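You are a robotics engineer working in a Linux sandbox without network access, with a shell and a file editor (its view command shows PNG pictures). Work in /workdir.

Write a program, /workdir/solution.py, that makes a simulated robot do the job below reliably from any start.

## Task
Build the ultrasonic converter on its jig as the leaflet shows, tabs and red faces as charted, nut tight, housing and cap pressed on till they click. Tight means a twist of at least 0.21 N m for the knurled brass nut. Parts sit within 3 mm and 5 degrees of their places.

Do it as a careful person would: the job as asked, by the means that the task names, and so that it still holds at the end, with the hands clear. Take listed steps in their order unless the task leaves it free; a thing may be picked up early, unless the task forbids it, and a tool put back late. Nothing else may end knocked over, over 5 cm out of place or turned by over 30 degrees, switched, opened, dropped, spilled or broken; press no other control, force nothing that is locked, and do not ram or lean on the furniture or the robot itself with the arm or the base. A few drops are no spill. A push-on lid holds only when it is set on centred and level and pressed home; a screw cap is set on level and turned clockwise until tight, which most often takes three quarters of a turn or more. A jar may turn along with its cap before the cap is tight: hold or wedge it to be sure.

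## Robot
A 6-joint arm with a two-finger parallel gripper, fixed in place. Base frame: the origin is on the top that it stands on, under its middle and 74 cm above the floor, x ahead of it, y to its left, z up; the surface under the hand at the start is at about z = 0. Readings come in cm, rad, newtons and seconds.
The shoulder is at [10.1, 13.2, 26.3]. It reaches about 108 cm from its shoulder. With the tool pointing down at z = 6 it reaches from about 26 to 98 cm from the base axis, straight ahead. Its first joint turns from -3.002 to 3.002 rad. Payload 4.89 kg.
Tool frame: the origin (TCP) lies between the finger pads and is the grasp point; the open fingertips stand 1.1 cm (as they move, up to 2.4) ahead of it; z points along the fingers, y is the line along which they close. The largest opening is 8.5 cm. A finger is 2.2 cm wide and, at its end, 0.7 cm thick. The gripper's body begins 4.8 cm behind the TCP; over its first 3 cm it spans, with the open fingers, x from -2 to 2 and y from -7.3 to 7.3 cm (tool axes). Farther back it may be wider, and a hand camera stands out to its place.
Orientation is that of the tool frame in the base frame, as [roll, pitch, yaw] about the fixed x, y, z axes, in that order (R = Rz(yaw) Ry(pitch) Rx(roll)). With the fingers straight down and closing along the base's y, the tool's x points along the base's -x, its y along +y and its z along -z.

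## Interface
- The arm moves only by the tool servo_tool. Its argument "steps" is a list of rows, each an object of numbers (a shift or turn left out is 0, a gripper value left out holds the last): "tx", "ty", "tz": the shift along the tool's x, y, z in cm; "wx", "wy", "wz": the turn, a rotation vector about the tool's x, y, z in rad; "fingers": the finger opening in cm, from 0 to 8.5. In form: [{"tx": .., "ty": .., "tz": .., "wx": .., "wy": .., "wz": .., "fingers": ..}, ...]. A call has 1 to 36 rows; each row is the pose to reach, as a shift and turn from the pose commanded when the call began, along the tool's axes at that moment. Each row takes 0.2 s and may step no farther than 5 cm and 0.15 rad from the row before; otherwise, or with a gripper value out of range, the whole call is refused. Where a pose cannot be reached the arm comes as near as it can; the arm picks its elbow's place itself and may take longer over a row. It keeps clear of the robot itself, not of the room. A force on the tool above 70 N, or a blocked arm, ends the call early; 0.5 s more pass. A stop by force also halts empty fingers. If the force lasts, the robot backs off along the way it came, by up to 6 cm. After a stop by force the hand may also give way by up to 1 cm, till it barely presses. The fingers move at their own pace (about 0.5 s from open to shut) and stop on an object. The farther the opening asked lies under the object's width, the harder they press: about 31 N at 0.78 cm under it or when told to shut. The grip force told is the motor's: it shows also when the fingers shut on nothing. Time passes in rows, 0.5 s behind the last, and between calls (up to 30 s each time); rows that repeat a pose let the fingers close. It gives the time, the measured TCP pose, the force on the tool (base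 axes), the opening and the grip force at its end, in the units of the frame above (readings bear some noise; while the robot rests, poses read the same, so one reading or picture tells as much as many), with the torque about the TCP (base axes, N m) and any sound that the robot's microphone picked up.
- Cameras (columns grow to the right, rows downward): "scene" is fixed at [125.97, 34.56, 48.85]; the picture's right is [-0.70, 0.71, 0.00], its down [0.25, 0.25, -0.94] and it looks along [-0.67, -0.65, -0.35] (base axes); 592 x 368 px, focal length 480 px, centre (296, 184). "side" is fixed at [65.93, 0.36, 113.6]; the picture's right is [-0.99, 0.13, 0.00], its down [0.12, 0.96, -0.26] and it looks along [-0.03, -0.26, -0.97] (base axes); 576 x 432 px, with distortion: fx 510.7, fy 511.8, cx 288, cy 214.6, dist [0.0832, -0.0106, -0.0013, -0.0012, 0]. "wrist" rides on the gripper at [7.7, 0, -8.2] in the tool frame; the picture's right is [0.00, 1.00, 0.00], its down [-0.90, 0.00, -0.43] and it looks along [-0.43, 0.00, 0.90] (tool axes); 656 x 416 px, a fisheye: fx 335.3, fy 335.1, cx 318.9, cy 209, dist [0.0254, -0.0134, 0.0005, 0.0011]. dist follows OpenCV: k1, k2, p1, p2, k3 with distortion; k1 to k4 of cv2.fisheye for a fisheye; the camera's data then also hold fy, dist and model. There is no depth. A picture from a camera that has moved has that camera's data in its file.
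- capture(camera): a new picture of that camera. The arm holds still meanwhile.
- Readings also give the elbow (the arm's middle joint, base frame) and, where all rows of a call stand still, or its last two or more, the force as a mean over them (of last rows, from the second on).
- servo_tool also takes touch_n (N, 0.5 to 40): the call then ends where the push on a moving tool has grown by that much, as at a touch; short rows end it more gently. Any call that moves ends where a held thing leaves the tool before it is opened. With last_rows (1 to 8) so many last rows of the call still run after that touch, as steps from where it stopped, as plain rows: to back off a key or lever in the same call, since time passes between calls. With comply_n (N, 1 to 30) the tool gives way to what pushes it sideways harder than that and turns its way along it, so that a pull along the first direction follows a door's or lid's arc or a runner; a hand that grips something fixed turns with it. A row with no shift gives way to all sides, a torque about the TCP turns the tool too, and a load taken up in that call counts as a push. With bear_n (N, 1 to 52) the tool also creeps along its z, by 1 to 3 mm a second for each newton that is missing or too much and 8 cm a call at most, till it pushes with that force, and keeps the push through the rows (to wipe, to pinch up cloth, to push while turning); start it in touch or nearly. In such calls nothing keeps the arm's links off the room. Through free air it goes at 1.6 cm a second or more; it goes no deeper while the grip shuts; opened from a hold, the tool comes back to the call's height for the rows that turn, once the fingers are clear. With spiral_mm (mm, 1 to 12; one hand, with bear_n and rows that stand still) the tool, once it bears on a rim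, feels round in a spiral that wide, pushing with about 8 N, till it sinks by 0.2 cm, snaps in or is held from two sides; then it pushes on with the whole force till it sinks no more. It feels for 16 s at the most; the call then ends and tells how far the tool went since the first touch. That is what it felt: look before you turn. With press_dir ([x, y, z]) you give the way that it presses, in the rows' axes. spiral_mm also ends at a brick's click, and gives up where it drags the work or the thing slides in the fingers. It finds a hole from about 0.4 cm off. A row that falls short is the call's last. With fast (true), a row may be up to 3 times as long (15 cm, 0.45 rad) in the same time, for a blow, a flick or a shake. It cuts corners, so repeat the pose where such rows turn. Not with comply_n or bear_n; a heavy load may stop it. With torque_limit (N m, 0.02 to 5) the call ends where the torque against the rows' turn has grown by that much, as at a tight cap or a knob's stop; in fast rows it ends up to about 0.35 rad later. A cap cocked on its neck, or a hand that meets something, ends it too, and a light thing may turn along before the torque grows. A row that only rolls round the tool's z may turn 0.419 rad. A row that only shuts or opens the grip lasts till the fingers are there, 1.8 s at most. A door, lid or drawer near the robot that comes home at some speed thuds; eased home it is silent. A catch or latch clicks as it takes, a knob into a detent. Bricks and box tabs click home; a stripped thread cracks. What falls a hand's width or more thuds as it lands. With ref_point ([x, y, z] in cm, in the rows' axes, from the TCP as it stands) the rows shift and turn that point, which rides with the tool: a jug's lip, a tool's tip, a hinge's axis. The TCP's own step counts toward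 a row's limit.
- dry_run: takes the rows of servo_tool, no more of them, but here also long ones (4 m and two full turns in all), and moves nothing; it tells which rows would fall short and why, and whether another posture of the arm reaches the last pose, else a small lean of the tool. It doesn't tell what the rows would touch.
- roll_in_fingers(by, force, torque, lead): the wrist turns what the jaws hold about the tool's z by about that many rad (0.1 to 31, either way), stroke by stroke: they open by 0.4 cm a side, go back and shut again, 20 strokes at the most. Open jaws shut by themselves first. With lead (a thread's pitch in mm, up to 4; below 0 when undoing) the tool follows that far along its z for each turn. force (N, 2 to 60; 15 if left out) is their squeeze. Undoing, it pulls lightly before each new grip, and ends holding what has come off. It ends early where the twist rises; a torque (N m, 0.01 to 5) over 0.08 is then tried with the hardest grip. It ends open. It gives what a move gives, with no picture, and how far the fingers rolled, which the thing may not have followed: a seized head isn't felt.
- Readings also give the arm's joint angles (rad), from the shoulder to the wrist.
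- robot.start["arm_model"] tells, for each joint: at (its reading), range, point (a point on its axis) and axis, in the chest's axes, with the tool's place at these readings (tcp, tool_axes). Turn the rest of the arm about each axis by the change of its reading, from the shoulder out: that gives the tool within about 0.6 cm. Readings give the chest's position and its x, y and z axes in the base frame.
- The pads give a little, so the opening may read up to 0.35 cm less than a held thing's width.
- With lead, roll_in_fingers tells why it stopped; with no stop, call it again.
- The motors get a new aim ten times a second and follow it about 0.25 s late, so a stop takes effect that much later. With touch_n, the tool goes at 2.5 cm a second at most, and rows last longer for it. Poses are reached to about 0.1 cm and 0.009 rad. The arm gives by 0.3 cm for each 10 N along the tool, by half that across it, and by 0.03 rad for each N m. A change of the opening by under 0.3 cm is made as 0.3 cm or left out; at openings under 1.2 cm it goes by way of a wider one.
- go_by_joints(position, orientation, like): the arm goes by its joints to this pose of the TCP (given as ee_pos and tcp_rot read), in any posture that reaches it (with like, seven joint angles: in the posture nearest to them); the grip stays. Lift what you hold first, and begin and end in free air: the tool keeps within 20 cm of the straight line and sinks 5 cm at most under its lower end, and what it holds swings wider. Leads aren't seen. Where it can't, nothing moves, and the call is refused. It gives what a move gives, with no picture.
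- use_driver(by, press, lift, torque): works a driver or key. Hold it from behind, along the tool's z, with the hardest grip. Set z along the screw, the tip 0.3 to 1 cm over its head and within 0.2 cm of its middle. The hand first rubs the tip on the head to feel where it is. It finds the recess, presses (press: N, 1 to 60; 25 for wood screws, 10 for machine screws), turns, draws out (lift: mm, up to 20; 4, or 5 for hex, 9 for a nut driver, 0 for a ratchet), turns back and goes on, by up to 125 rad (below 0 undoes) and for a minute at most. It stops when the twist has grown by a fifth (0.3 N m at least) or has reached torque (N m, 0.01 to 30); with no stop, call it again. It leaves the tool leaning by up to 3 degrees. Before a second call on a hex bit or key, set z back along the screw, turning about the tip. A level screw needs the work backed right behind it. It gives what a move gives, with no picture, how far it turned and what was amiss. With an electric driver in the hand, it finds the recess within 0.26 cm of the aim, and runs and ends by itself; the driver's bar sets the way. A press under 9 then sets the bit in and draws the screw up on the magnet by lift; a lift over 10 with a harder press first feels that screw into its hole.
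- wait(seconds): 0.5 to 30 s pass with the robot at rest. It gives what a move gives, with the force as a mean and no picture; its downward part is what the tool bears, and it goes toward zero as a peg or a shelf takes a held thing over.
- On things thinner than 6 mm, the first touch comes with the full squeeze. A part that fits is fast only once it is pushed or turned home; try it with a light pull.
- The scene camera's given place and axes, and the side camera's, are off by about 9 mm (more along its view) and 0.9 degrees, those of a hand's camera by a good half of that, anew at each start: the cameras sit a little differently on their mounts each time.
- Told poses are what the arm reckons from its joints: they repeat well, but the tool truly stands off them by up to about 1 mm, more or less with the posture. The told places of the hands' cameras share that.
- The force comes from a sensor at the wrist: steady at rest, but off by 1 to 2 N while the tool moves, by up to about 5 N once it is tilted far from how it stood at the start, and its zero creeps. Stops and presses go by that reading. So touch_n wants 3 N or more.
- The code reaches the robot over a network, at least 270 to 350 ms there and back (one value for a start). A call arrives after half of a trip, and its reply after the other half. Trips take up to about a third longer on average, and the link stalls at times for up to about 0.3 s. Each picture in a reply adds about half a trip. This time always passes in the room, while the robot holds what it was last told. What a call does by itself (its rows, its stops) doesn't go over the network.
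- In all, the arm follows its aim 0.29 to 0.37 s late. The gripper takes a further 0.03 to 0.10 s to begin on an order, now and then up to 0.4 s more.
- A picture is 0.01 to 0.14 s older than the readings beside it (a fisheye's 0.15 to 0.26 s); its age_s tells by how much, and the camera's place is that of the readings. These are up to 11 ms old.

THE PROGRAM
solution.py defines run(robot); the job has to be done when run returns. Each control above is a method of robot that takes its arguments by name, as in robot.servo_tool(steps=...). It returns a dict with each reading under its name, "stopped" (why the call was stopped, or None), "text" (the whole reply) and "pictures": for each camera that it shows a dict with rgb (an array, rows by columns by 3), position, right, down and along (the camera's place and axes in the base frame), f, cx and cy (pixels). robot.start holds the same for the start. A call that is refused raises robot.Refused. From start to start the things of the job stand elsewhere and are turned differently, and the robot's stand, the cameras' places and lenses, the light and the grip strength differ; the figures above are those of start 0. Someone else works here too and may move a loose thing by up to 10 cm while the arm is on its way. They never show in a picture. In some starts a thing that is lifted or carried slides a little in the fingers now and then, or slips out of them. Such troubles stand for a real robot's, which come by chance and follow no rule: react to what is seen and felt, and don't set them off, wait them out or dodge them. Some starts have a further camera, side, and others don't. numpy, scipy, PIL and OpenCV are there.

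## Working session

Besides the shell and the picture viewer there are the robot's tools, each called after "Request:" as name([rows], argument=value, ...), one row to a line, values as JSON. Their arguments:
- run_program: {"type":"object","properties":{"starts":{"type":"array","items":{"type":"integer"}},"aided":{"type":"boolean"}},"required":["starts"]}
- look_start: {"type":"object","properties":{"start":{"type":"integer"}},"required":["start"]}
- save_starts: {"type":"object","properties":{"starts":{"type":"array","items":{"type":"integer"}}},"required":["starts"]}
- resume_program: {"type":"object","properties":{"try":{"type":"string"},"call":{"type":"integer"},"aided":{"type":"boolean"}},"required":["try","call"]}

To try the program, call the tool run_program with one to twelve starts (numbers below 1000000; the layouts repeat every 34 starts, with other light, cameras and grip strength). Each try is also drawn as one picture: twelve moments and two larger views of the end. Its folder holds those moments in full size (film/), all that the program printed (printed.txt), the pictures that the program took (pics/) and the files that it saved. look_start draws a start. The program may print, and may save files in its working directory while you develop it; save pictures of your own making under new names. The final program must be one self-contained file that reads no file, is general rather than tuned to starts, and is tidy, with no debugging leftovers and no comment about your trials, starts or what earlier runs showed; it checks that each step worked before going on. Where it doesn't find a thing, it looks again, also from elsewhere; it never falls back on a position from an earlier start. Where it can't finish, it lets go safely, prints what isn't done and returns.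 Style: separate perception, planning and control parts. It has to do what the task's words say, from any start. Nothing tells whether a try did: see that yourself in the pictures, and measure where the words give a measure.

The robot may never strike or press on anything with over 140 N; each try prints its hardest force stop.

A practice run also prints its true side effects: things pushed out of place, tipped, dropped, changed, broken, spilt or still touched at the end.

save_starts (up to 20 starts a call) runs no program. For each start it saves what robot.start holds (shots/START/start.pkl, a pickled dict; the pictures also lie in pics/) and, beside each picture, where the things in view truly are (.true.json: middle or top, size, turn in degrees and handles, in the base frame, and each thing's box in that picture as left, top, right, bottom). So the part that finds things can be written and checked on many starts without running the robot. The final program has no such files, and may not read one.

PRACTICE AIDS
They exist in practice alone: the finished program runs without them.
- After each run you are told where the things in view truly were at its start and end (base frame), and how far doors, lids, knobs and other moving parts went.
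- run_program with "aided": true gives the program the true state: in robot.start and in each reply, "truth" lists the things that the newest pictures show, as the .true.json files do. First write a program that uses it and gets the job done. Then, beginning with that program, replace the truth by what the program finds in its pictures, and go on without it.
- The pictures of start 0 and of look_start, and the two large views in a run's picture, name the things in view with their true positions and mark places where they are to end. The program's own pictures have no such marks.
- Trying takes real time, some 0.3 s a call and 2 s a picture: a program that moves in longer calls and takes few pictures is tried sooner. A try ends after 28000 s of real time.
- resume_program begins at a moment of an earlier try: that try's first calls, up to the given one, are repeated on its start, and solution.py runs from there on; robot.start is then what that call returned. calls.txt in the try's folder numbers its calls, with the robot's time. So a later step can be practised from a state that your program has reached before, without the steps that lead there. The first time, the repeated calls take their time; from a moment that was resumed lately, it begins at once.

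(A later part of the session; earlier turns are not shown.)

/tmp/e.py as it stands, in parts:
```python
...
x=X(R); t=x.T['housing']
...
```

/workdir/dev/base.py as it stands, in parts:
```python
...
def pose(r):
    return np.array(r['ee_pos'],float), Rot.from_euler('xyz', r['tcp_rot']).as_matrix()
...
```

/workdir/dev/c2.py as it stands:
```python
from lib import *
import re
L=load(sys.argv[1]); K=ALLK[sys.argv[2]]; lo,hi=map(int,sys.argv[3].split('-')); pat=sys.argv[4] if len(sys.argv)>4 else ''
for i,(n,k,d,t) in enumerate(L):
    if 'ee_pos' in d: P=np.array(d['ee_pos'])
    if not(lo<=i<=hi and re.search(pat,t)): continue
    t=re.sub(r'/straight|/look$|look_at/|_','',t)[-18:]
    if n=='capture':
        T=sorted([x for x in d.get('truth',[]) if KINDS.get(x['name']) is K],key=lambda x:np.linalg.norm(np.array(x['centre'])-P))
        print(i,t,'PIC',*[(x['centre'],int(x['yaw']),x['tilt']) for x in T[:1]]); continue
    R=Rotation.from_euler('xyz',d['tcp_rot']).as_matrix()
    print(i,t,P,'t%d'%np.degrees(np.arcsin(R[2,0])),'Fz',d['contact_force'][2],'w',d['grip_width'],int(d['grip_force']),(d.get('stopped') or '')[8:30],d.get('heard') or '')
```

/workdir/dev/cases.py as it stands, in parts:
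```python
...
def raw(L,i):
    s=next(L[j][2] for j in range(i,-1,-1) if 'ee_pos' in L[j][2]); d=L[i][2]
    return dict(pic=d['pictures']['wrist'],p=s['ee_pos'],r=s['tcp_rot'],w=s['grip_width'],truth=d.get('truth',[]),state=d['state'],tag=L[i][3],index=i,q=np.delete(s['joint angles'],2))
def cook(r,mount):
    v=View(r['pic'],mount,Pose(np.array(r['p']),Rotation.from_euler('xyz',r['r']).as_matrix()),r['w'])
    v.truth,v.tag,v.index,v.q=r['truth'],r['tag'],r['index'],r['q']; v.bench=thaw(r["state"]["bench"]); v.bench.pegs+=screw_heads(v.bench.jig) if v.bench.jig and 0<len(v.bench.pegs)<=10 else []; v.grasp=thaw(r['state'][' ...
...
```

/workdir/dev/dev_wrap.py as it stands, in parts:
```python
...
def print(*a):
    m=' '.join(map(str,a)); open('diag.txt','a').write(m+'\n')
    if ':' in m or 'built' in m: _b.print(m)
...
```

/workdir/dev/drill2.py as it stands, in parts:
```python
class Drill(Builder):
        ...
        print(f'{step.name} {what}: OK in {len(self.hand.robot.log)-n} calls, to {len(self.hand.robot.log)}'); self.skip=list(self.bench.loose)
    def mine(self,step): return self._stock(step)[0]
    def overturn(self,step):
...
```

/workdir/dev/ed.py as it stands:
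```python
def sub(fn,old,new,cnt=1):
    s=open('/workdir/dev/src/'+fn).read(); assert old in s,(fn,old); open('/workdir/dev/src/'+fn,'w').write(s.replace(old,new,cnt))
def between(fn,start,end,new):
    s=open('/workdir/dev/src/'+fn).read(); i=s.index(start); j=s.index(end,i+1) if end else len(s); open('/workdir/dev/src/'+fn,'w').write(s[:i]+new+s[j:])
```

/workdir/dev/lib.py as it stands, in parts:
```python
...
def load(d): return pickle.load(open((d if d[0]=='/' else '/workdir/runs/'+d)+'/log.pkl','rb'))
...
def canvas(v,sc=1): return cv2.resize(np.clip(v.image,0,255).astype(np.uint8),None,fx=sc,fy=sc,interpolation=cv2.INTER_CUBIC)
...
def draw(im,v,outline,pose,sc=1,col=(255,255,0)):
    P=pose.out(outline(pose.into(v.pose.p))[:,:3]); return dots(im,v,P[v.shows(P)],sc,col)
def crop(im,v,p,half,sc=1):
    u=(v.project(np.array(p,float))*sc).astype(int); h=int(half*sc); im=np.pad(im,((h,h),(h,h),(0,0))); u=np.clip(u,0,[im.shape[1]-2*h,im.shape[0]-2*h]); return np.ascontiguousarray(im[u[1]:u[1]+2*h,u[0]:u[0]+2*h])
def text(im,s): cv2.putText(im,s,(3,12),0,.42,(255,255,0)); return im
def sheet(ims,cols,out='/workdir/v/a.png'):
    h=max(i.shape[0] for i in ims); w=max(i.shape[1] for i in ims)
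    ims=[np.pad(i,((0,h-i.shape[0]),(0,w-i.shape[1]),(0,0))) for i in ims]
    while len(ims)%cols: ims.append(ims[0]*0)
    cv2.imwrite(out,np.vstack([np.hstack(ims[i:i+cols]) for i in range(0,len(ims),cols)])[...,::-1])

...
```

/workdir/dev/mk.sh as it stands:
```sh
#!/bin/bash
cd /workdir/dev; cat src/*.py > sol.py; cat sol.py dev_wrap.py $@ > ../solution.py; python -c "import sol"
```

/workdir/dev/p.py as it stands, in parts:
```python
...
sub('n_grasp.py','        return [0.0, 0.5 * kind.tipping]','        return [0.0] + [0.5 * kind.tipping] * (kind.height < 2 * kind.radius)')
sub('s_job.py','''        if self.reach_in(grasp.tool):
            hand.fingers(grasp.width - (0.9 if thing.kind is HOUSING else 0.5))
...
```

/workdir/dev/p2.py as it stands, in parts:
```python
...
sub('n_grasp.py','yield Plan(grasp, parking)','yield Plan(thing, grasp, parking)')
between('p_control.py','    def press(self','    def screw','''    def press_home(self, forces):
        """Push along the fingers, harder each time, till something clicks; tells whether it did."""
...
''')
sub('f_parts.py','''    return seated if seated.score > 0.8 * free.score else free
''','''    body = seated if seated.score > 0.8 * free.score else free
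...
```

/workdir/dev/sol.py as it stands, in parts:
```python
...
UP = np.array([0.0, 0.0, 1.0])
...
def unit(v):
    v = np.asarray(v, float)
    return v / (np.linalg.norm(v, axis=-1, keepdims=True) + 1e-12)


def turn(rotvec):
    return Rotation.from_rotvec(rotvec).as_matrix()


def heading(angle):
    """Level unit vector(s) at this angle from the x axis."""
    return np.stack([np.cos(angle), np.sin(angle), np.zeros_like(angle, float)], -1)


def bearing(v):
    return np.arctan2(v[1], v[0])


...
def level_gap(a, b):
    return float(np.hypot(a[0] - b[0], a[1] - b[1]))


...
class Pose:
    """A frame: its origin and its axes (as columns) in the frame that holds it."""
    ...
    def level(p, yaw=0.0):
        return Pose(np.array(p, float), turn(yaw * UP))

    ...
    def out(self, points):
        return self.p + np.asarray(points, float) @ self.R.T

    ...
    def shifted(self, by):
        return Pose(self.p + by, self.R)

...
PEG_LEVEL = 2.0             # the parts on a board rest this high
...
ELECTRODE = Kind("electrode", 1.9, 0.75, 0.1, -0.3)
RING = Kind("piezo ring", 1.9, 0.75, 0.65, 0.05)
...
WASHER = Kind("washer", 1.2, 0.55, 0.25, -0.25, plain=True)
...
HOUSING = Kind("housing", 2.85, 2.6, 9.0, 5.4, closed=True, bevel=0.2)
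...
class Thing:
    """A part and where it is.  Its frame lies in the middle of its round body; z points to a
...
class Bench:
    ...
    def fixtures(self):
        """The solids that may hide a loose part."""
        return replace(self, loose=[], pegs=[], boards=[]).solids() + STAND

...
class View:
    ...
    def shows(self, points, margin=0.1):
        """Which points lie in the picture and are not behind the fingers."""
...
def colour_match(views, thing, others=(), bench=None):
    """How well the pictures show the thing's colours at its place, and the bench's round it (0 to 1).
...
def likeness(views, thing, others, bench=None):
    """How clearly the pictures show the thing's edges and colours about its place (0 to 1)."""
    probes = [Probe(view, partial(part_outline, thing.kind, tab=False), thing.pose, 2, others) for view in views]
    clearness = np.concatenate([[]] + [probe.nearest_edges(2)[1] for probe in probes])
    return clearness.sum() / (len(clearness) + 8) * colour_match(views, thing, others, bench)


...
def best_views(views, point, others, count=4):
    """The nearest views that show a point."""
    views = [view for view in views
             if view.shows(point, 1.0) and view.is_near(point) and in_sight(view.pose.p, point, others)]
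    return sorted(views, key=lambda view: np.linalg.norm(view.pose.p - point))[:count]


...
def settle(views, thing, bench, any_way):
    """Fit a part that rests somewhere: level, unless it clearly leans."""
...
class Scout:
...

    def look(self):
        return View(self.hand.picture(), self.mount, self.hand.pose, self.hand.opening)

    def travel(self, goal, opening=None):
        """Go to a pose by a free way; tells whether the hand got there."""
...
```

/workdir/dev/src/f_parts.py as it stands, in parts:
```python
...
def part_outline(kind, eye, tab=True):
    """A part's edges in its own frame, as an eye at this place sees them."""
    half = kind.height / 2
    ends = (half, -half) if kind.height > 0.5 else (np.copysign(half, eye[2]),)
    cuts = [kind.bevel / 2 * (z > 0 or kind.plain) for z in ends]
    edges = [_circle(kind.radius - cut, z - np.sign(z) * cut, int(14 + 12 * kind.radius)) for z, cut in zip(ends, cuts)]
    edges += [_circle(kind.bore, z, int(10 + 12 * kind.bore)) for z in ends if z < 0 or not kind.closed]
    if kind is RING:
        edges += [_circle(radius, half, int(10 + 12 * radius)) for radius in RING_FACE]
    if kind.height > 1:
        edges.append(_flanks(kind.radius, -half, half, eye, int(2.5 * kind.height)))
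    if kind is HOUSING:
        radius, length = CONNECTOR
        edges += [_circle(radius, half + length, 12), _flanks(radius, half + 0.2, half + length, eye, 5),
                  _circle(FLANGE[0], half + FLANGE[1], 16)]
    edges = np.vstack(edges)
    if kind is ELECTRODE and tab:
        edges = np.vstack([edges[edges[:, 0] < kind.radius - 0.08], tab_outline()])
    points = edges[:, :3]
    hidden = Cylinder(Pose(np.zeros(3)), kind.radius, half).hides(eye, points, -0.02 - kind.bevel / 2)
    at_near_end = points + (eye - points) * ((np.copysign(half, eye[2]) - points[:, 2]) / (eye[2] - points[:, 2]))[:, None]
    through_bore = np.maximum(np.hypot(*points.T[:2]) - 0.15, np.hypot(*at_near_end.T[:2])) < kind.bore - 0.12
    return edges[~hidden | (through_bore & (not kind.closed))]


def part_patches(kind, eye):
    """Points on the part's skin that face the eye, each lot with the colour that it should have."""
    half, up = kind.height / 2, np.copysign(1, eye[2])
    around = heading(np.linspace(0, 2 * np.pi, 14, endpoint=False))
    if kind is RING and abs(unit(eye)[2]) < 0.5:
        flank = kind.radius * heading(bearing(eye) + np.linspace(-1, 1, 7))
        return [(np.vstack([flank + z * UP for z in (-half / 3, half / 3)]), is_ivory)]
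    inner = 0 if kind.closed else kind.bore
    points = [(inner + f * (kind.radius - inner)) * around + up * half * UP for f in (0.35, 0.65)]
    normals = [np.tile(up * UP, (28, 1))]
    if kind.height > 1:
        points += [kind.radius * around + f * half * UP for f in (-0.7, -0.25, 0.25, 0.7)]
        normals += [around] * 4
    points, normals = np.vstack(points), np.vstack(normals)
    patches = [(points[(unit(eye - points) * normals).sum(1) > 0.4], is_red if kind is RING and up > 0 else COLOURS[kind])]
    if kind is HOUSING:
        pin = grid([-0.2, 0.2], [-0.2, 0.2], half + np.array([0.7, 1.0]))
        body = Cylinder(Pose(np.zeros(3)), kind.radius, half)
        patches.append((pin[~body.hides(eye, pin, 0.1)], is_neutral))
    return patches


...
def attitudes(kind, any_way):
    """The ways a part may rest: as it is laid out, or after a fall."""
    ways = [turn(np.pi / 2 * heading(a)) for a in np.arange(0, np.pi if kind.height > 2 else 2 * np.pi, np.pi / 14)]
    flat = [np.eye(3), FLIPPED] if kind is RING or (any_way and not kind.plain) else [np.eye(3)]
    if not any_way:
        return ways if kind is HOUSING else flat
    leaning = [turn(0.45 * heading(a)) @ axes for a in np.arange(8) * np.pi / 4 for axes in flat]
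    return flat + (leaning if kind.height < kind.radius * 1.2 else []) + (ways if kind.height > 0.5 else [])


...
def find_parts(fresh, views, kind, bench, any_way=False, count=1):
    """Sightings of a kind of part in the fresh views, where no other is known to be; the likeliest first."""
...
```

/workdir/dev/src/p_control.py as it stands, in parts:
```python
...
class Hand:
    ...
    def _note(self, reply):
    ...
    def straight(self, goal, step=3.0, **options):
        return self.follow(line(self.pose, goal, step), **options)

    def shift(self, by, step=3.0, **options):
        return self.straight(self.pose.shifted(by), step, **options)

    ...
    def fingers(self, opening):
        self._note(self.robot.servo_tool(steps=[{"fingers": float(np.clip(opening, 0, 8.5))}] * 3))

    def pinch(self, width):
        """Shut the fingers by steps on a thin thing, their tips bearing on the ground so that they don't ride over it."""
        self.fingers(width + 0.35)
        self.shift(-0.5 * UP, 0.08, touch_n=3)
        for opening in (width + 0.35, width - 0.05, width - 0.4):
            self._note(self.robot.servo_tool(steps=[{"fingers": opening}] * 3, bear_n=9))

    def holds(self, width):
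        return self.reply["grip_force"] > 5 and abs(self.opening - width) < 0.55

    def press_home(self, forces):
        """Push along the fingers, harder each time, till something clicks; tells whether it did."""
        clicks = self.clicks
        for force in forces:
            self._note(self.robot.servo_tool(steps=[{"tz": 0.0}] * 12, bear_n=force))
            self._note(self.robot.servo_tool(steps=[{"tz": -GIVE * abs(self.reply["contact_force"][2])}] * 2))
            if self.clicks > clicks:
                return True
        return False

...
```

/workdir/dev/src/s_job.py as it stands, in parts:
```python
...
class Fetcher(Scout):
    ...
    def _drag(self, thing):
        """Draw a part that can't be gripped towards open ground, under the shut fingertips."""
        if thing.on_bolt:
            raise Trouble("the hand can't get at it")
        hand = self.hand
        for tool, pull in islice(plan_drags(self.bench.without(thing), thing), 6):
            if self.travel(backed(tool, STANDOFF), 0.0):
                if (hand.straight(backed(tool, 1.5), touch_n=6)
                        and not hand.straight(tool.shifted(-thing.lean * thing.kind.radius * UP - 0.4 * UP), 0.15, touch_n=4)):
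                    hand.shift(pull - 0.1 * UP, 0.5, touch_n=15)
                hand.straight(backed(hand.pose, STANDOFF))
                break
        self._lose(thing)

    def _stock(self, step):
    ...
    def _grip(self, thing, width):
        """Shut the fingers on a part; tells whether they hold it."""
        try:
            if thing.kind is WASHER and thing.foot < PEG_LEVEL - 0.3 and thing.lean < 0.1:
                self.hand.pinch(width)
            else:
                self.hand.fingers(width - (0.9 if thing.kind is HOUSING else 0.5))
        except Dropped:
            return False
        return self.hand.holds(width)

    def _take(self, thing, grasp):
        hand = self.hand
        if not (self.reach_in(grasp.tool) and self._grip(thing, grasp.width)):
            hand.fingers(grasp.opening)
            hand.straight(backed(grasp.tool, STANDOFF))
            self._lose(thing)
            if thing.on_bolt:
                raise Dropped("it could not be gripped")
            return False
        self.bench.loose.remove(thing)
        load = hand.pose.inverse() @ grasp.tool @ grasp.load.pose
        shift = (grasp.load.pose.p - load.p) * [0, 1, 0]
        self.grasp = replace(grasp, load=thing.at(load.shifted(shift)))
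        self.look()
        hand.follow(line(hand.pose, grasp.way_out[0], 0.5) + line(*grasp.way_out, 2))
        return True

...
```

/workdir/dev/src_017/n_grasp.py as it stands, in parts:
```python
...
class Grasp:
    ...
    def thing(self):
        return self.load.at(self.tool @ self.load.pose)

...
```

```bash
cd /workdir/dev; export OMP_NUM_THREADS=1; python3 c2.py 025_start14 'washer' 40-200 'is_there|pinch$|_take$|park/travel' | cut -c1-130 | awk '!/PIC/ || /isthere/' | head -70
```

```text
43 /get/fetch/isthere PIC ([12.6, -54.9, 0.1], -100, 0)
48 ch/take/grip/pinch [ 12.78 -54.91   2.32] t0 Fz 9.0 w 2.79 0  
49 ch/take/grip/pinch [ 12.83 -54.93   2.35] t0 Fz 10.5 w 2.41 10  
50 ch/take/grip/pinch [ 12.82 -54.93   2.37] t0 Fz 10.6 w 2.41 18  
52 run/get/fetch/take [ 12.77 -54.89   3.07] t0 Fz -0.4 w 1.84 0 in row 3: the held thi 
64 /get/fetch/isthere PIC ([12.4, -54.9, 0.1], -100, 0)
69 ch/take/grip/pinch [ 12.66 -54.92   2.32] t0 Fz 8.4 w 2.72 0  
70 ch/take/grip/pinch [ 12.63 -54.99   2.38] t0 Fz 9.2 w 2.31 5  
71 ch/take/grip/pinch [ 12.61 -55.04   2.6 ] t0 Fz 2.6 w 2.01 0 in row 3: the held thi 
83 /get/fetch/isthere PIC ([12.1, -55.0, 0.1], -105, 0)
88 ch/take/grip/pinch [ 12.28 -54.99   2.32] t0 Fz 10.9 w 2.75 0  
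89 ch/take/grip/pinch [ 12.26 -55.     2.36] t0 Fz 8.9 w 2.41 10  
90 ch/take/grip/pinch [ 12.25 -55.01   2.37] t0 Fz 9.1 w 2.41 18  
92 run/get/fetch/take [ 12.27 -54.98   3.19] t0 Fz -0.5 w 1.8 0 in row 3: the held thi 
104 /get/fetch/isthere PIC ([11.9, -55.0, 0.1], -105, 0)
109 ch/take/grip/pinch [ 12.11 -55.04   2.31] t0 Fz 8.4 w 2.79 0  
110 ch/take/grip/pinch [ 12.09 -55.07   2.34] t0 Fz 9.3 w 2.41 9  
111 ch/take/grip/pinch [ 12.11 -55.08   2.35] t0 Fz 8.1 w 2.41 19  
113 run/get/fetch/take [ 12.06 -54.9    9.1 ] t0 Fz -0.1 w 2.41 18  
114 :run/park/travel [ 12.74 -55.05   5.43] t0 Fz 0.5 w 1.84 0 in row 2: the held thi 
126 /get/fetch/isthere PIC ([12.0, -54.9, 0.1], -100, 0)
131 ch/take/grip/pinch [ 12.21 -54.89   2.31] t0 Fz 10.6 w 2.79 0  
132 ch/take/grip/pinch [ 12.21 -54.91   2.35] t0 Fz 9.7 w 2.41 7  
133 ch/take/grip/pinch [ 12.21 -54.92   2.36] t0 Fz 8.3 w 2.41 19  
135 run/get/fetch/take [ 12.12 -54.82   3.02] t0 Fz 0.2 w 2.04 0 in row 3: the held thi 
147 /get/fetch/isthere PIC ([12.3, -55.0, 0.1], -98, 0)
152 ch/take/grip/pinch [ 12.52 -54.96   2.32] t0 Fz 8.5 w 2.72 0  
153 ch/take/grip/pinch [ 12.55 -54.99   2.37] t0 Fz 7.7 w 2.35 6  
154 ch/take/grip/pinch [ 12.5  -54.99   2.38] t0 Fz 8.2 w 2.35 18  
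156 run/get/fetch/take [ 12.51 -54.9    9.14] t0 Fz 0.1 w 1.77 0 in row 8: the held thi 
167 /get/fetch/isthere PIC ([13.0, -55.7, 0.1], -99, 180)
172 ch/take/grip/pinch [ 13.18 -55.64   2.3 ] t0 Fz 8.9 w 2.79 0  
173 ch/take/grip/pinch [ 13.18 -55.67   2.34] t0 Fz 9.7 w 2.41 1  
174 ch/take/grip/pinch [ 13.14 -55.69   2.59] t0 Fz 2.0 w 2.01 0 in row 3: the held thi 
186 /get/fetch/isthere PIC
191 ch/take/grip/pinch [ 13.99 -55.67   2.33] t0 Fz 8.8 w 2.72 0  
192 ch/take/grip/pinch [ 14.05 -55.67   2.34] t0 Fz 8.8 w 2.35 0  
193 ch/take/grip/pinch [ 14.07 -55.7    2.36] t0 Fz 8.3 w 2.31 19  
195 run/get/fetch/take [ 14.   -55.67   3.03] t0 Fz 1.0 w 2.96 0 in row 3: the held thi 
```

```bash
cd /workdir/dev; export OMP_NUM_THREADS=1; python3 c2.py 025_start29 'washer' 86-2427 'is_there|pinch$|_take$|drag$' | cut -c1-130 | awk '!/PIC/ || /isthere/' | head -60; ls -la ../runs/025_start29/log.pkl
```

```text
93 /get/fetch/isthere PIC ([36.6, 35.8, 0.1], 112, 0)
98 ch/take/grip/pinch [36.59 35.7   2.34] t0 Fz 9.1 w 2.76 0  
99 ch/take/grip/pinch [36.59 35.68  2.37] t0 Fz 8.2 w 2.37 0  
100 ch/take/grip/pinch [36.59 35.68  2.38] t0 Fz 8.7 w 2.0 0  
112 /get/fetch/isthere PIC ([29.0, 39.3, 0.1], 116, 0)
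117 ch/take/grip/pinch [29.06 39.13  2.35] t0 Fz 8.7 w 2.76 0  
118 ch/take/grip/pinch [29.03 39.16  2.38] t0 Fz 9.4 w 2.37 7  
119 ch/take/grip/pinch [29.04 39.17  2.38] t0 Fz 8.9 w 2.37 18  
121 run/get/fetch/take [29.   39.15  9.18] t0 Fz -0.7 w 2.0 0 in row 8: the held thi 
234 /get/fetch/isthere PIC ([26.4, 37.7, 1.1], 81, 90)
388 /get/fetch/isthere PIC ([26.4, 37.7, 1.1], 81, 90)
506 /get/fetch/isthere PIC ([26.4, 37.7, 1.1], 81, 90)
606 /get/fetch/isthere PIC ([26.4, 37.7, 1.1], 81, 90)
677 /get/fetch/isthere PIC ([26.4, 37.7, 1.1], 81, 90)
788 /get/fetch/isthere PIC ([26.4, 37.7, 1.1], 81, 90)
890 /get/fetch/isthere PIC ([26.4, 37.7, 1.1], 81, 90)
939 /get/fetch/isthere PIC ([26.4, 37.7, 1.1], 81, 90)
1062 /get/fetch/isthere PIC ([26.4, 37.7, 1.1], 81, 90)
1067 run/get/fetch/take [32.2  42.15 10.39] t0 Fz 0.5 w 1.92 0  
1306 /get/fetch/isthere PIC ([26.4, 37.7, 1.1], 81, 90)
1418 /get/fetch/isthere PIC ([26.4, 37.7, 1.1], 81, 90)
1535 /get/fetch/isthere PIC ([26.4, 37.7, 1.1], 81, 90)
1605 /get/fetch/isthere PIC ([26.4, 37.7, 1.1], 81, 90)
1638 /get/fetch/isthere PIC ([26.4, 37.7, 1.1], 81, 90)
1744 /get/fetch/isthere PIC ([26.4, 37.7, 1.1], 81, 90)
1833 /get/fetch/isthere PIC ([26.4, 37.7, 1.1], 81, 90)
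1849 /get/fetch/isthere PIC ([26.4, 37.7, 1.1], 81, 90)
1967 /get/fetch/isthere PIC ([26.4, 37.7, 1.1], 81, 90)
2082 /get/fetch/isthere PIC ([26.4, 37.7, 1.1], 81, 90)
2144 /get/fetch/isthere PIC ([26.4, 37.7, 1.1], 81, 90)
2273 /get/fetch/isthere PIC ([26.4, 37.7, 1.1], 81, 90)
-rw-r--r-- 1 agent agent 959929079 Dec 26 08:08 ../runs/025_start29/log.pkl
```

```bash
cd /workdir/dev; export OMP_NUM_THREADS=1; cat > h2.py <<'E'
from cases import *
L=load('025_start29'); P=np.array([26.4,37.7,1.1]); mount=None; out=[]
I=[i for i,x in enumerate(L) if x[0]=='capture']
mount=L[I[-1]][2]['state']['mount']
for i in I:
    if 122<i<700:
        r=raw(L,i); v=cook(r,mount)
        if v.shows(P,1.0) and np.linalg.norm(v.pose.p-P)<36: out.append(r); print(i,r['tag'][-22:],round(np.linalg.norm(v.pose.p-P)),end='; ')
pickle.dump((mount,out),open('edge_washer.pkl','wb'))
ims=[]
for r in out[:24]:
    v=cook(r,mount); ims.append(text(crop(canvas(v,3),v,P,32,3),'%d %.0f'%(v.index,np.linalg.norm(v.pose.p-P))))
sheet(ims,6)
E
python3 h2.py | cut -c1-900; df -h /workdir | tail -1
```

```text
124 ck/search/look_at/look 32; 132 k/examine/look_at/look 21; 134 k/examine/look_at/look 21; 136 k/examine/look_at/look 19; 140 k/examine/look_at/look 29; 150 k/examine/look_at/look 21; 152 k/examine/look_at/look 24; 154 k/examine/look_at/look 19; 156 ck/search/look_at/look 31; 158 ck/search/look_at/look 32; 162 k/examine/look_at/look 35; 168 k/examine/look_at/look 31; 172 ck/search/look_at/look 34; 176 ck/search/look_at/look 32; 178 ck/search/look_at/look 31; 206 k/examine/look_at/look 25; 208 k/examine/look_at/look 21; 210 k/examine/look_at/look 26; 212 ck/search/look_at/look 33; 228 ck/search/look_at/look 31; 238 k/examine/look_at/look 30; 250 k/examine/look_at/look 33; 252 k/examine/look_at/look 27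; 270 k/examine/look_at/look 24; 272 k/examine/look_at/look 23; 274 k/examine/look_at/look 25; 278 k/examine/look_at/look 24; 280 k/examine/look_at/look 28; 282 k/examine/look_at/look 25; 2
/dev/vda        252G   12G   70G  15% /
```

View /workdir/v/a.png

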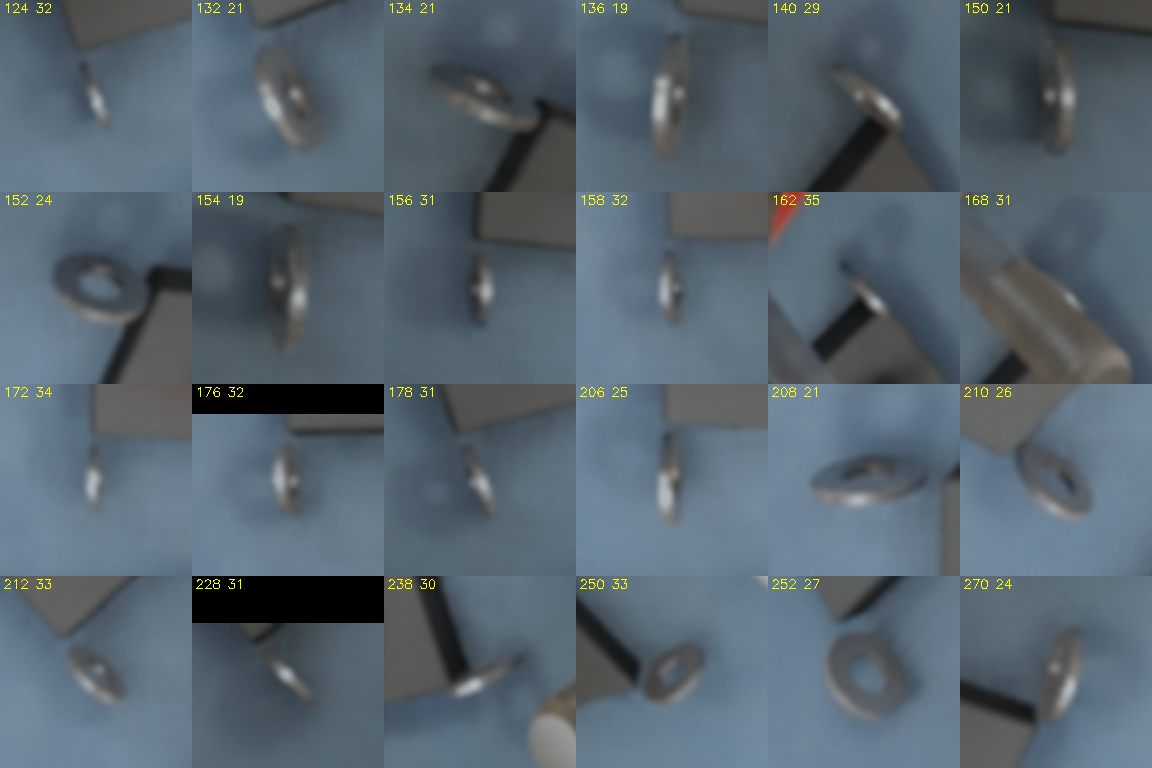

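```bash
cd /workdir/dev; export OMP_NUM_THREADS=1; python3 - <<'E'
from ed import *
sub('f_parts.py',"ends = (half, -half) if kind.height > 0.5 else (np.copysign(half, eye[2]),)","ends = (half, -half) if kind.height * (1 - unit(eye)[2] ** 2) > 0.17 or kind.height > 0.5 else (np.copysign(half, eye[2]),)")
sub('f_parts.py','''    if kind is RING and abs(unit(eye)[2]) < 0.5:
        flank = kind.radius * heading(bearing(eye) + np.linspace(-1, 1, 7))
        return [(np.vstack([flank + z * UP for z in (-half / 3, half / 3)]), is_ivory)]''','''    if kind in (RING, WASHER) and abs(unit(eye)[2]) < 0.5:
        flank = kind.radius * heading(bearing(eye) + np.linspace(-1, 1, 7))
        return [(np.vstack([flank + z * UP for z in (-half / 3, half / 3)]), is_ivory if kind is RING else is_neutral)]''')
sub('f_parts.py',"+ (ways if kind.height > 0.5 else [])","+ (ways if kind is not ELECTRODE else [])")
sub('f_parts.py',"np.arange(0, np.pi if kind.height > 2 else 2 * np.pi, np.pi / 14)","np.arange(0, np.pi if kind.plain or kind is HOUSING else 2 * np.pi, np.pi / 14)")
E
./mk.sh; cat > h3.py <<'E'
from cases import *
mount,R=pickle.load(open('edge_washer.pkl','rb')); V={r['index']:cook(r,mount) for r in R}; P=np.array([26.4,37.7,1.1])
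for g in [(124,),(156,),(172,),(178,),(212,),(132,134,136),(150,152,154),(206,208,210)]:
    vs=[V[i] for i in g]; b=vs[0].bench; t=time.time()
    S=find_parts(vs,vs,WASHER,b,True)
    print(g,'%.1fs'%(time.time()-t),*['%.2f %s lean %.0f b%.0f |'%(s.score,s.thing.pose.p-P,np.degrees(s.thing.lean),np.degrees(bearing(s.thing.pose.axis))) for s in S[:3]])
E
python3 h3.py; sed -n '/^def is_/,/^$/p' src/c_view.py | head -60
```

```text
(124,) 1.6s 0.52 [-11.71  21.96   1.15] lean 90 b-46 | 0.49 [ -2.09 -10.65   1.15] lean 90 b-12 | 0.41 [-12.4   22.4    0.07] lean 0 b76 |
(156,) 1.6s 0.71 [-3.02 -0.89  0.1 ] lean 90 b78 | 0.70 [-2.8  -0.93  0.1 ] lean 90 b78 | 0.61 [-11.62  15.48   0.1 ] lean 90 b51 |
(172,) 1.7s 0.45 [-2.76 -6.38  1.15] lean 90 b-39 | 0.41 [-4.2   7.55  0.1 ] lean 90 b-0 | 0.40 [5.33 6.15 0.53] lean 31 b-162 |
(178,) 1.5s 0.64 [-12.44  15.89   1.11] lean 81 b51 | 0.63 [-0.69 -4.72  0.53] lean 85 b-13 | 0.59 [-0.57 -4.58  1.51] lean 85 b-13 |
(212,) 1.8s 0.77 [-10.17   0.85   1.5 ] lean 85 b78 | 0.74 [-10.13   0.7    0.05] lean 85 b78 | 0.64 [-2.1   5.36  0.1 ] lean 90 b-90 |
(132, 134, 136) 5.1s 0.75 [-6.48 21.36  0.99] lean 35 b110 | 0.61 [-10.65  25.2    0.98] lean 34 b131 | 0.56 [-7.04 30.77  0.47] lean 32 b131 |
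(150, 152, 154) 4.5s 0.66 [-1.91 26.08  1.04] lean 33 b112 | 0.56 [-17.97  20.53   0.03] lean 85 b51 | 0.51 [ -4.36 -12.87   1.04] lean 32 b-138 |
(206, 208, 210) 5.1s 0.64 [-8.44 28.96  1.19] lean 24 b82 | 0.56 [-6.61 21.96  0.55] lean 31 b109 | 0.54 [-9.23 29.41  1.13] lean 25 b59 |
def is_bench(c):
    return ramp(blueness(c), 0.06, 0.11) * ramp(c[..., 1], 30, 45)

def is_green(c):
    return ramp((c[..., 1] - np.maximum(c[..., 0], c[..., 2])) / (c[..., 1] + 15), 0.03, 0.12)

def is_red(c):
    return ramp((c[..., 0] - c[..., 1]) / (c[..., 0] + 15), 0.15, 0.35) * ramp(hue(c), 0.29, 0.18)

def is_copper(c):
    return ramp(-blueness(c), 0.08, 0.2) * ramp(hue(c), 0.18, 0.28) * ramp(hue(c), 0.65, 0.52)

def is_coppery(c):
    """Copper in any light; in deep shade it is as red as paint."""
    return ramp(-blueness(c), 0.08, 0.2) * ramp(hue(c), 0.08, 0.2) * ramp(hue(c), 0.68, 0.56)

def is_brass(c):
    return ramp(-blueness(c), 0.15, 0.3) * ramp(hue(c), 0.48, 0.58)

def is_ivory(c):
    return ramp(-blueness(c), 0.05, 0.11) * ramp(hue(c), 0.55, 0.7) * ramp(c[..., 1], 70, 100)

def is_neutral(c):
    return (1 - is_bench(c)) * ramp((largest(c) + largest(-c)) / (largest(c) + 15), 0.35, 0.22)

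def is_white(c):
    return is_neutral(c) * ramp(largest(c), 95, 135)

def is_dark(c):
    return is_neutral(c) * ramp(largest(c), 150, 115)

def is_black(c):
    return is_neutral(c) * ramp(largest(c), 105, 80)
```

```bash
cd /workdir/dev; export OMP_NUM_THREADS=1; cat > h3.py <<'E'
from cases import *
mount,R=pickle.load(open('edge_washer.pkl','rb')); V={r['index']:cook(r,mount) for r in R}; P=np.array([26.4,37.7,1.1])
ims=[]
for g in [(124,),(156,),(172,),(178,),(212,),(132,134,136),(150,152,154),(206,208,210)]:
    vs=[V[i] for i in g]; b=vs[0].bench; t=time.time()
    T=max((settle(vs,Thing(WASHER,Pose(P+[0,0,.1],turn(np.pi/2*heading(a)))),b,True) for a in np.arange(0,np.pi,.2)),key=lambda s:s.score)
    print(g,'true %.2f col %.2f like %.2f'%(T.score,colour_match(vs,T.thing,b.fixtures(),b),likeness(vs,T.thing,b.fixtures(),b)),T.thing.pose.p-P,'lean %.0f b%.0f'%(np.degrees(T.thing.lean),np.degrees(bearing(T.thing.pose.axis))))
    S=find_parts(vs,vs,WASHER,b,True)
    for s in S[:2]+[T]:
        v=best_views(vs,s.thing.pose.p+UP,b.fixtures())[0]
        ims.append(text(crop(draw(canvas(v,3),v,partial(part_outline,WASHER),s.thing.pose,3),v,s.thing.pose.p,32,3),'%d %.2f d%.0f'%(v.index,s.score,np.linalg.norm(v.pose.p-s.thing.pose.p))))
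sheet(ims,6)
E
python3 h3.py
```

```text
(124,) true 0.55 col 0.74 like 0.53 [0.09 0.05 0.1 ] lean 90 b-9
(156,) true 0.48 col 0.81 like 0.53 [-0.12 -0.52  0.12] lean 81 b-8
(172,) true 0.43 col 0.74 like 0.44 [ 0.09 -0.22  0.11] lean 87 b-12
(178,) true 0.54 col 0.88 like 0.57 [0.05 0.09 0.14] lean 86 b-7
(212,) true 0.46 col 0.80 like 0.58 [-0.   -0.05  0.1 ] lean 90 b-9
(132, 134, 136) true 0.46 col 0.88 like 0.57 [ 0.04 -0.05 -0.07] lean 90 b-9
(150, 152, 154) true 0.34 col 0.68 like 0.45 [ 0.1  -0.05  0.1 ] lean 90 b-8
(206, 208, 210) true 0.45 col 0.75 like 0.56 [ 0.05 -0.07 -0.06] lean 89 b-9
```

View /workdir/v/a.png

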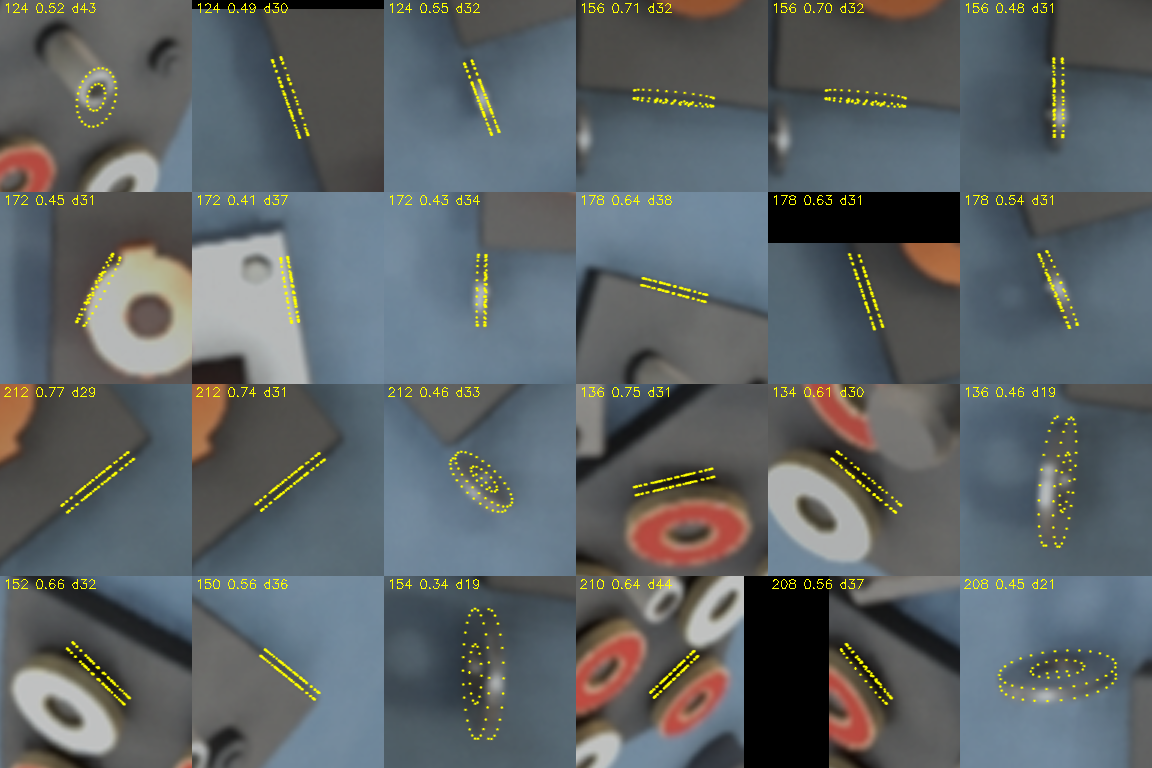

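```bash
cd /workdir/dev; export OMP_NUM_THREADS=1; python3 - <<'E'
from ed import *
sub('f_parts.py',"ends = (half, -half) if kind.height * (1 - unit(eye)[2] ** 2) > 0.17 or kind.height > 0.5 else (np.copysign(half, eye[2]),)","ends = (half, -half) if kind.height > 0.5 else (np.copysign(half, eye[2]),)")
sub('f_parts.py','''    if kind in (RING, WASHER) and abs(unit(eye)[2]) < 0.5:''','''    if kind is RING and abs(unit(eye)[2]) < 0.5:''')
sub('f_parts.py',"is_ivory if kind is RING else is_neutral)]","is_ivory)]")
E
./mk.sh; cat > h3.py <<'E'
from cases import *
mount,R=pickle.load(open('edge_washer.pkl','rb')); V={r['index']:cook(r,mount) for r in R}; P=np.array([26.4,37.7,1.1])
for g in [(i,) for i in V if 'search/look_at' in V[i].tag][:16]+[(132,134,136),(150,152,154),(206,208,210)]:
    vs=[V[i] for i in g]; b=vs[0].bench; t=time.time()
    T=max((settle(vs,Thing(WASHER,Pose(P+[0,0,.1],turn(np.pi/2*heading(a)))),b,True) for a in (-.3,-.15,0)),key=lambda s:s.score)
    S=find_parts(vs,vs,WASHER,b,True)
    print(g,'face %.2f true %.2f |'%(abs(unit(vs[0].pose.p-P)@heading(-.15)),T.score),*['%.2f d%.0f l%.0f;'%(s.score,level_gap(s.thing.pose.p,P),np.degrees(s.thing.lean)) for s in S[:5]])
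E
python3 h3.py
```

```text
(124,) face 0.00 true 0.11 | 0.52 d25 l90; 0.51 d25 l90; 0.50 d25 l90; 0.42 d24 l20; 0.41 d7 l25;
(156,) face 0.18 true 0.15 | 0.53 d25 l90; 0.52 d25 l15; 0.49 d25 l90; 0.43 d26 l80; 0.42 d7 l25;
(158,) face 0.19 true 0.11 | 0.47 d24 l90; 0.46 d24 l90; 0.36 d25 l0; 0.36 d25 l0; 0.30 d28 l90;
(172,) face 0.09 true 0.10 | 0.47 d7 l27; 0.38 d8 l90; 0.32 d6 l90; 0.25 d8 l0; 0.17 d7 l90;
(176,) face 0.22 true 0.18 | 0.49 d20 l16; 0.34 d23 l25; 0.31 d24 l0; 0.30 d24 l0; 0.29 d20 l0;
(178,) face 0.10 true 0.16 | 0.55 d20 l90; 0.54 d24 l21; 0.41 d20 l90; 0.36 d25 l0; 0.35 d25 l90;
(212,) face 0.36 true 0.19 | 0.41 d20 l0; 0.39 d21 l0; 0.37 d20 l27; 0.33 d23 l90; 0.31 d27 l90;
(228,) face 0.01 true 0.10 | 0.43 d20 l0; 0.43 d20 l0; 0.41 d28 l29; 0.40 d23 l90; 0.39 d28 l29;
(288,) face 0.24 true 0.13 | 0.42 d22 l44; 0.37 d8 l0; 0.36 d8 l0; 0.36 d7 l0; 0.35 d7 l0;
(304,) face 0.19 true 0.22 | 0.45 d23 l90; 0.44 d23 l90; 0.41 d7 l5; 0.41 d20 l0; 0.40 d20 l0;
(316,) face 0.34 true 0.19 | 0.49 d24 l90; 0.46 d24 l90; 0.43 d27 l78; 0.41 d24 l90; 0.41 d26 l78;
(390,) face 0.06 true 0.08 | 0.46 d20 l0; 0.46 d20 l90; 0.42 d8 l9; 0.35 d8 l11; 0.32 d19 l31;
(410,) face 0.10 true 0.12 | 0.56 d24 l18; 0.49 d24 l90; 0.36 d25 l0; 0.29 d27 l0; 0.27 d31 l26;
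(430,) face 0.16 true 0.10 | 0.00 d8 l26; 0.00 d7 l26; 0.00 d21 l26; 0.00 d20 l26; 0.00 d20 l26;
(438,) face 0.26 true 0.16 | 0.44 d7 l25; 0.40 d28 l90; 0.39 d7 l30; 0.37 d7 l0; 0.36 d29 l90;
(468,) face 0.29 true 0.15 | 0.47 d8 l21; 0.42 d20 l0; 0.42 d21 l0; 0.42 d21 l0; 0.41 d8 l0;
(132, 134, 136) face 0.29 true 0.11 | 0.37 d26 l32; 0.34 d8 l0; 0.29 d28 l0; 0.29 d27 l83; 0.29 d26 l26;
(150, 152, 154) face 0.20 true 0.12 | 0.50 d27 l30; 0.39 d25 l86; 0.35 d28 l0; 0.34 d25 l0; 0.30 d28 l0;
(206, 208, 210) face 0.13 true 0.06 | 0.56 d27 l14; 0.49 d28 l0; 0.49 d30 l0; 0.41 d26 l0; 0.34 d29 l0;
```

```bash
cd /workdir/dev; rm ../runs/025_start29/log.pkl; python3 - <<'E'
from ed import *
sub('f_parts.py',"+ (ways if kind is not ELECTRODE else [])","+ (ways if kind.height > 0.5 else [])")
between('p_control.py','    def pinch(','    def holds(','''    def pinch(self, width):
        """Take a thin thing off the ground, with the fingertips bearing on the ground so that they don't ride over it.

        Where a light squeeze doesn't bed it in the pads, the hand turns a little and tries again."""
        def shut(opening):
            self._note(self.robot.servo_tool(steps=[{"fingers": opening}] * 3, bear_n=9))

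        for _ in range(4):
            self.fingers(width + 0.35)
            self.shift(-0.5 * UP, 0.08, touch_n=3)
            shut(width + 0.35)
            shut(width - 0.15)
            if self.opening < width - 0.11:
                shut(width - 0.5)
                return True
            self.straight(self.pose.shifted(0.2 * UP) @ Pose.level(np.zeros(3), 0.26), opening=width + 0.6)
        return False

''')
between('s_job.py','        try:\n            if thing.kind is WASHER','    def _take(','''        hand = self.hand
        try:
            if thing.kind is WASHER and thing.foot < PEG_LEVEL - 0.3 and thing.lean < 0.1:
                return hand.pinch(width) and hand.holds(width)
            hand.fingers(width - (0.9 if thing.kind is HOUSING else 0.5))
        except Dropped:
            return False
        return hand.holds(width)

''')
E
sed -n '/def _take(/,/def check_load/p' src/s_job.py
```

```text
    def _take(self, thing, grasp):
        hand = self.hand
        if not (self.reach_in(grasp.tool) and self._grip(thing, grasp.width)):
            hand.fingers(grasp.opening)
            hand.straight(backed(grasp.tool, STANDOFF))
            self._lose(thing)
            if thing.on_bolt:
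                raise Dropped("it could not be gripped")
            return False
        self.bench.loose.remove(thing)
        load = hand.pose.inverse() @ grasp.tool @ grasp.load.pose
        shift = (grasp.load.pose.p - load.p) * [0, 1, 0]
        self.grasp = replace(grasp, load=thing.at(load.shifted(shift)))
        self.look()
        hand.follow(line(hand.pose, grasp.way_out[0], 0.5) + line(*grasp.way_out, 2))
        return True

    def check_load(self):
```

```bash
cd /workdir/dev; python3 - <<'E'
from ed import *
sub('p_control.py','''Pose.level(np.zeros(3), 0.26), opening=width + 0.6)''','''Pose.level(np.zeros(3), 0.26), opening=width + 0.6, touch_n=8)''')
s=open('drill2.py').read()
s=s.replace("    def mine(self","    def look(self):\n        if len(self.hand.robot.log)>520: raise SystemExit\n        return super().look()\n    def mine(self") if 'SystemExit' not in s else s
s=s[:s.index('DRILL=[')]+'DRILL=[(10,[""]*8)]\n'
open('drill2.py','w').write(s)
E
./mk.sh drill2.py
```

```text
(no output)
```

Request:
run_program(starts=[29,14], aided=true)

```text
start 29: the program ran to its end; ended at 714 s after 359 calls; force stops 1, the hardest at 70 N; side effects: none; picture: runs/026_start29/film.png
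truly, at the start (base frame, cm): white insulating sleeve middle [15.6, 56.7, 3.5], turned -129.0 degrees; copper electrode middle [16.5, 34.1, 2.6], turned 66.0 degrees; piezo ring middle [18.4, 69.8, 2.3], turned -129.0 degrees; copper electrode middle [22.2, 32.3, 2.6], turned -90.0 degrees; piezo ring middle [23.1, 66.1, 2.3], turned -129.0 degrees; copper electrode middle [14.3, 24.8, 2.6], turned 93.0 degrees; piezo ring middle [19.3, 61.4, 2.3], turned -129.0 degrees; copper electrode middle [20.1, 23.0, 2.6], turned -110.0 degrees; piezo ring middle [14.6, 65.2, 2.3], turned -129.0 degrees; steel back mass middle [21.2, 83.2, 1.1], turned -87.0 degrees; thick washer middle [10.9, 60.5, 2.1], turned -129.0 degrees; knurled brass nut middle [34.2, 69.9, 0.6], turned 140.0 degrees; black converter housing middle [37.0, 3.9, 2.9], turned -107.0 degrees; red dust cap middle [39.1, 54.9, 0.8], turned 127.0 degrees; stack chart middle [58.2, 25.7, 13.3], turned -93.0 degrees; electrode board middle [18.3, 28.6, 1.2], turned -102.0 degrees
truly, at the end (base frame, cm): white insulating sleeve middle [15.6, 56.7, 3.5], turned -129.0 degrees; copper electrode middle [16.5, 34.1, 2.6], turned 66.0 degrees; piezo ring middle [18.4, 69.8, 2.3], turned -129.0 degrees; copper electrode middle [22.2, 32.3, 2.6], turned -90.0 degrees; piezo ring middle [23.1, 66.1, 2.3], turned -129.0 degrees; copper electrode middle [14.3, 24.8, 2.6], turned 93.0 degrees; piezo ring middle [19.3, 61.4, 2.3], turned -129.0 degrees; copper electrode middle [20.1, 23.0, 2.6], turned -110.0 degrees; piezo ring middle [14.6, 65.2, 2.3], turned -129.0 degrees; steel back mass middle [21.2, 83.2, 1.1], turned -87.0 degrees; thick washer middle [36.6, 32.9, 0.1], turned -138.0 degrees; knurled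 brass nut middle [34.2, 69.9, 0.6], turned 140.0 degrees; black converter housing middle [37.0, 3.9, 2.9], turned -107.0 degrees; red dust cap middle [39.1, 54.9, 0.8], turned 127.0 degrees; electrode board middle [18.3, 28.6, 1.2], turned -102.0 degrees; stack chart middle [58.2, 25.7, 13.3], turned -93.0 degrees
washer first: OK in 7 calls, to 42
washer : OK in 29 calls, to 78
washer : slipped
washer : slipped
washer : OK in 39 calls, to 120
washer : OK in 29 calls, to 156
washer : OK in 16 calls, to 179
washer : OK in 29 calls, to 215
washer : OK in 57 calls, to 279
washer : OK in 39 calls, to 325
washer : OK in 21 calls, to 353

start 14: the program ran to its end; ended at 1042 s after 521 calls; force stops 1, the hardest at 70 N; side effects: none; picture: runs/026_start14/film.png
truly, at the start (base frame, cm): white insulating sleeve middle [31.8, -32.5, 3.5], turned -90.0 degrees; copper electrode middle [29.7, -64.7, 2.6], turned 78.0 degrees; piezo ring middle [25.8, -20.5, 2.3], turned -90.0 degrees; copper electrode middle [35.7, -65.2, 2.6], turned -78.0 degrees; piezo ring middle [31.8, -20.5, 2.3], turned -90.0 degrees; copper electrode middle [29.7, -74.3, 2.6], turned 105.0 degrees; piezo ring middle [31.8, -26.5, 2.3], turned -90.0 degrees; copper electrode middle [35.7, -74.8, 2.6], turned -98.0 degrees; piezo ring middle [25.8, -26.5, 2.3], turned -90.0 degrees; steel back mass middle [42.8, -30.7, 1.1], turned 12.0 degrees; thick washer middle [25.8, -32.5, 2.1], turned -90.0 degrees; knurled brass nut middle [12.5, -33.7, 0.6], turned -175.0 degrees; black converter housing middle [12.6, -70.4, 2.9], turned 115.0 degrees; red dust cap middle [38.9, -57.4, 0.8], turned 53.0 degrees; leaflet middle [57.1, -26.3, 13.3], turned -91.0 degrees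; ring board middle [28.8, -26.5, 1.2], turned -90.0 degrees
truly, at the end (base frame, cm): white insulating sleeve middle [31.8, -32.5, 3.5], turned -90.0 degrees; copper electrode middle [29.7, -64.7, 2.6], turned 78.0 degrees; piezo ring middle [25.8, -20.5, 2.3], turned -90.0 degrees; copper electrode middle [35.7, -65.2, 2.6], turned -78.0 degrees; piezo ring middle [31.8, -20.5, 2.3], turned -90.0 degrees; copper electrode middle [29.7, -74.3, 2.6], turned 105.0 degrees; piezo ring middle [31.8, -26.5, 2.3], turned -90.0 degrees; copper electrode middle [35.7, -74.8, 2.6], turned -98.0 degrees; piezo ring middle [25.8, -26.5, 2.3], turned -90.0 degrees; steel back mass middle [42.8, -30.7, 1.1], turned 12.0 degrees; thick washer middle [12.4, -55.0, 0.1], turned -78.0 degrees; knurled brass nut middle [12.5, -33.7, 0.6], turned -175.0 degrees; black converter housing middle [12.6, -70.4, 2.9], turned 115.0 degrees; red dust cap middle [38.9, -57.4, 0.8], turned 53.0 degrees; electrode board middle [32.7, -69.8, 1.2], turned -90.0 degrees; ring board middle [28.8, -26.5, 1.2], turned -90.0 degrees
washer first: OK in 7 calls, to 35
washer : OK in 52 calls, to 94
washer : OK in 11 calls, to 112
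washer : slipped
washer : OK in 229 calls, to 348
washer : OK in 11 calls, to 366
washer : OK in 35 calls, to 408
washer : OK in 16 calls, to 431
washer : OK in 59 calls, to 497
washer : OK in 11 calls, to 515
```

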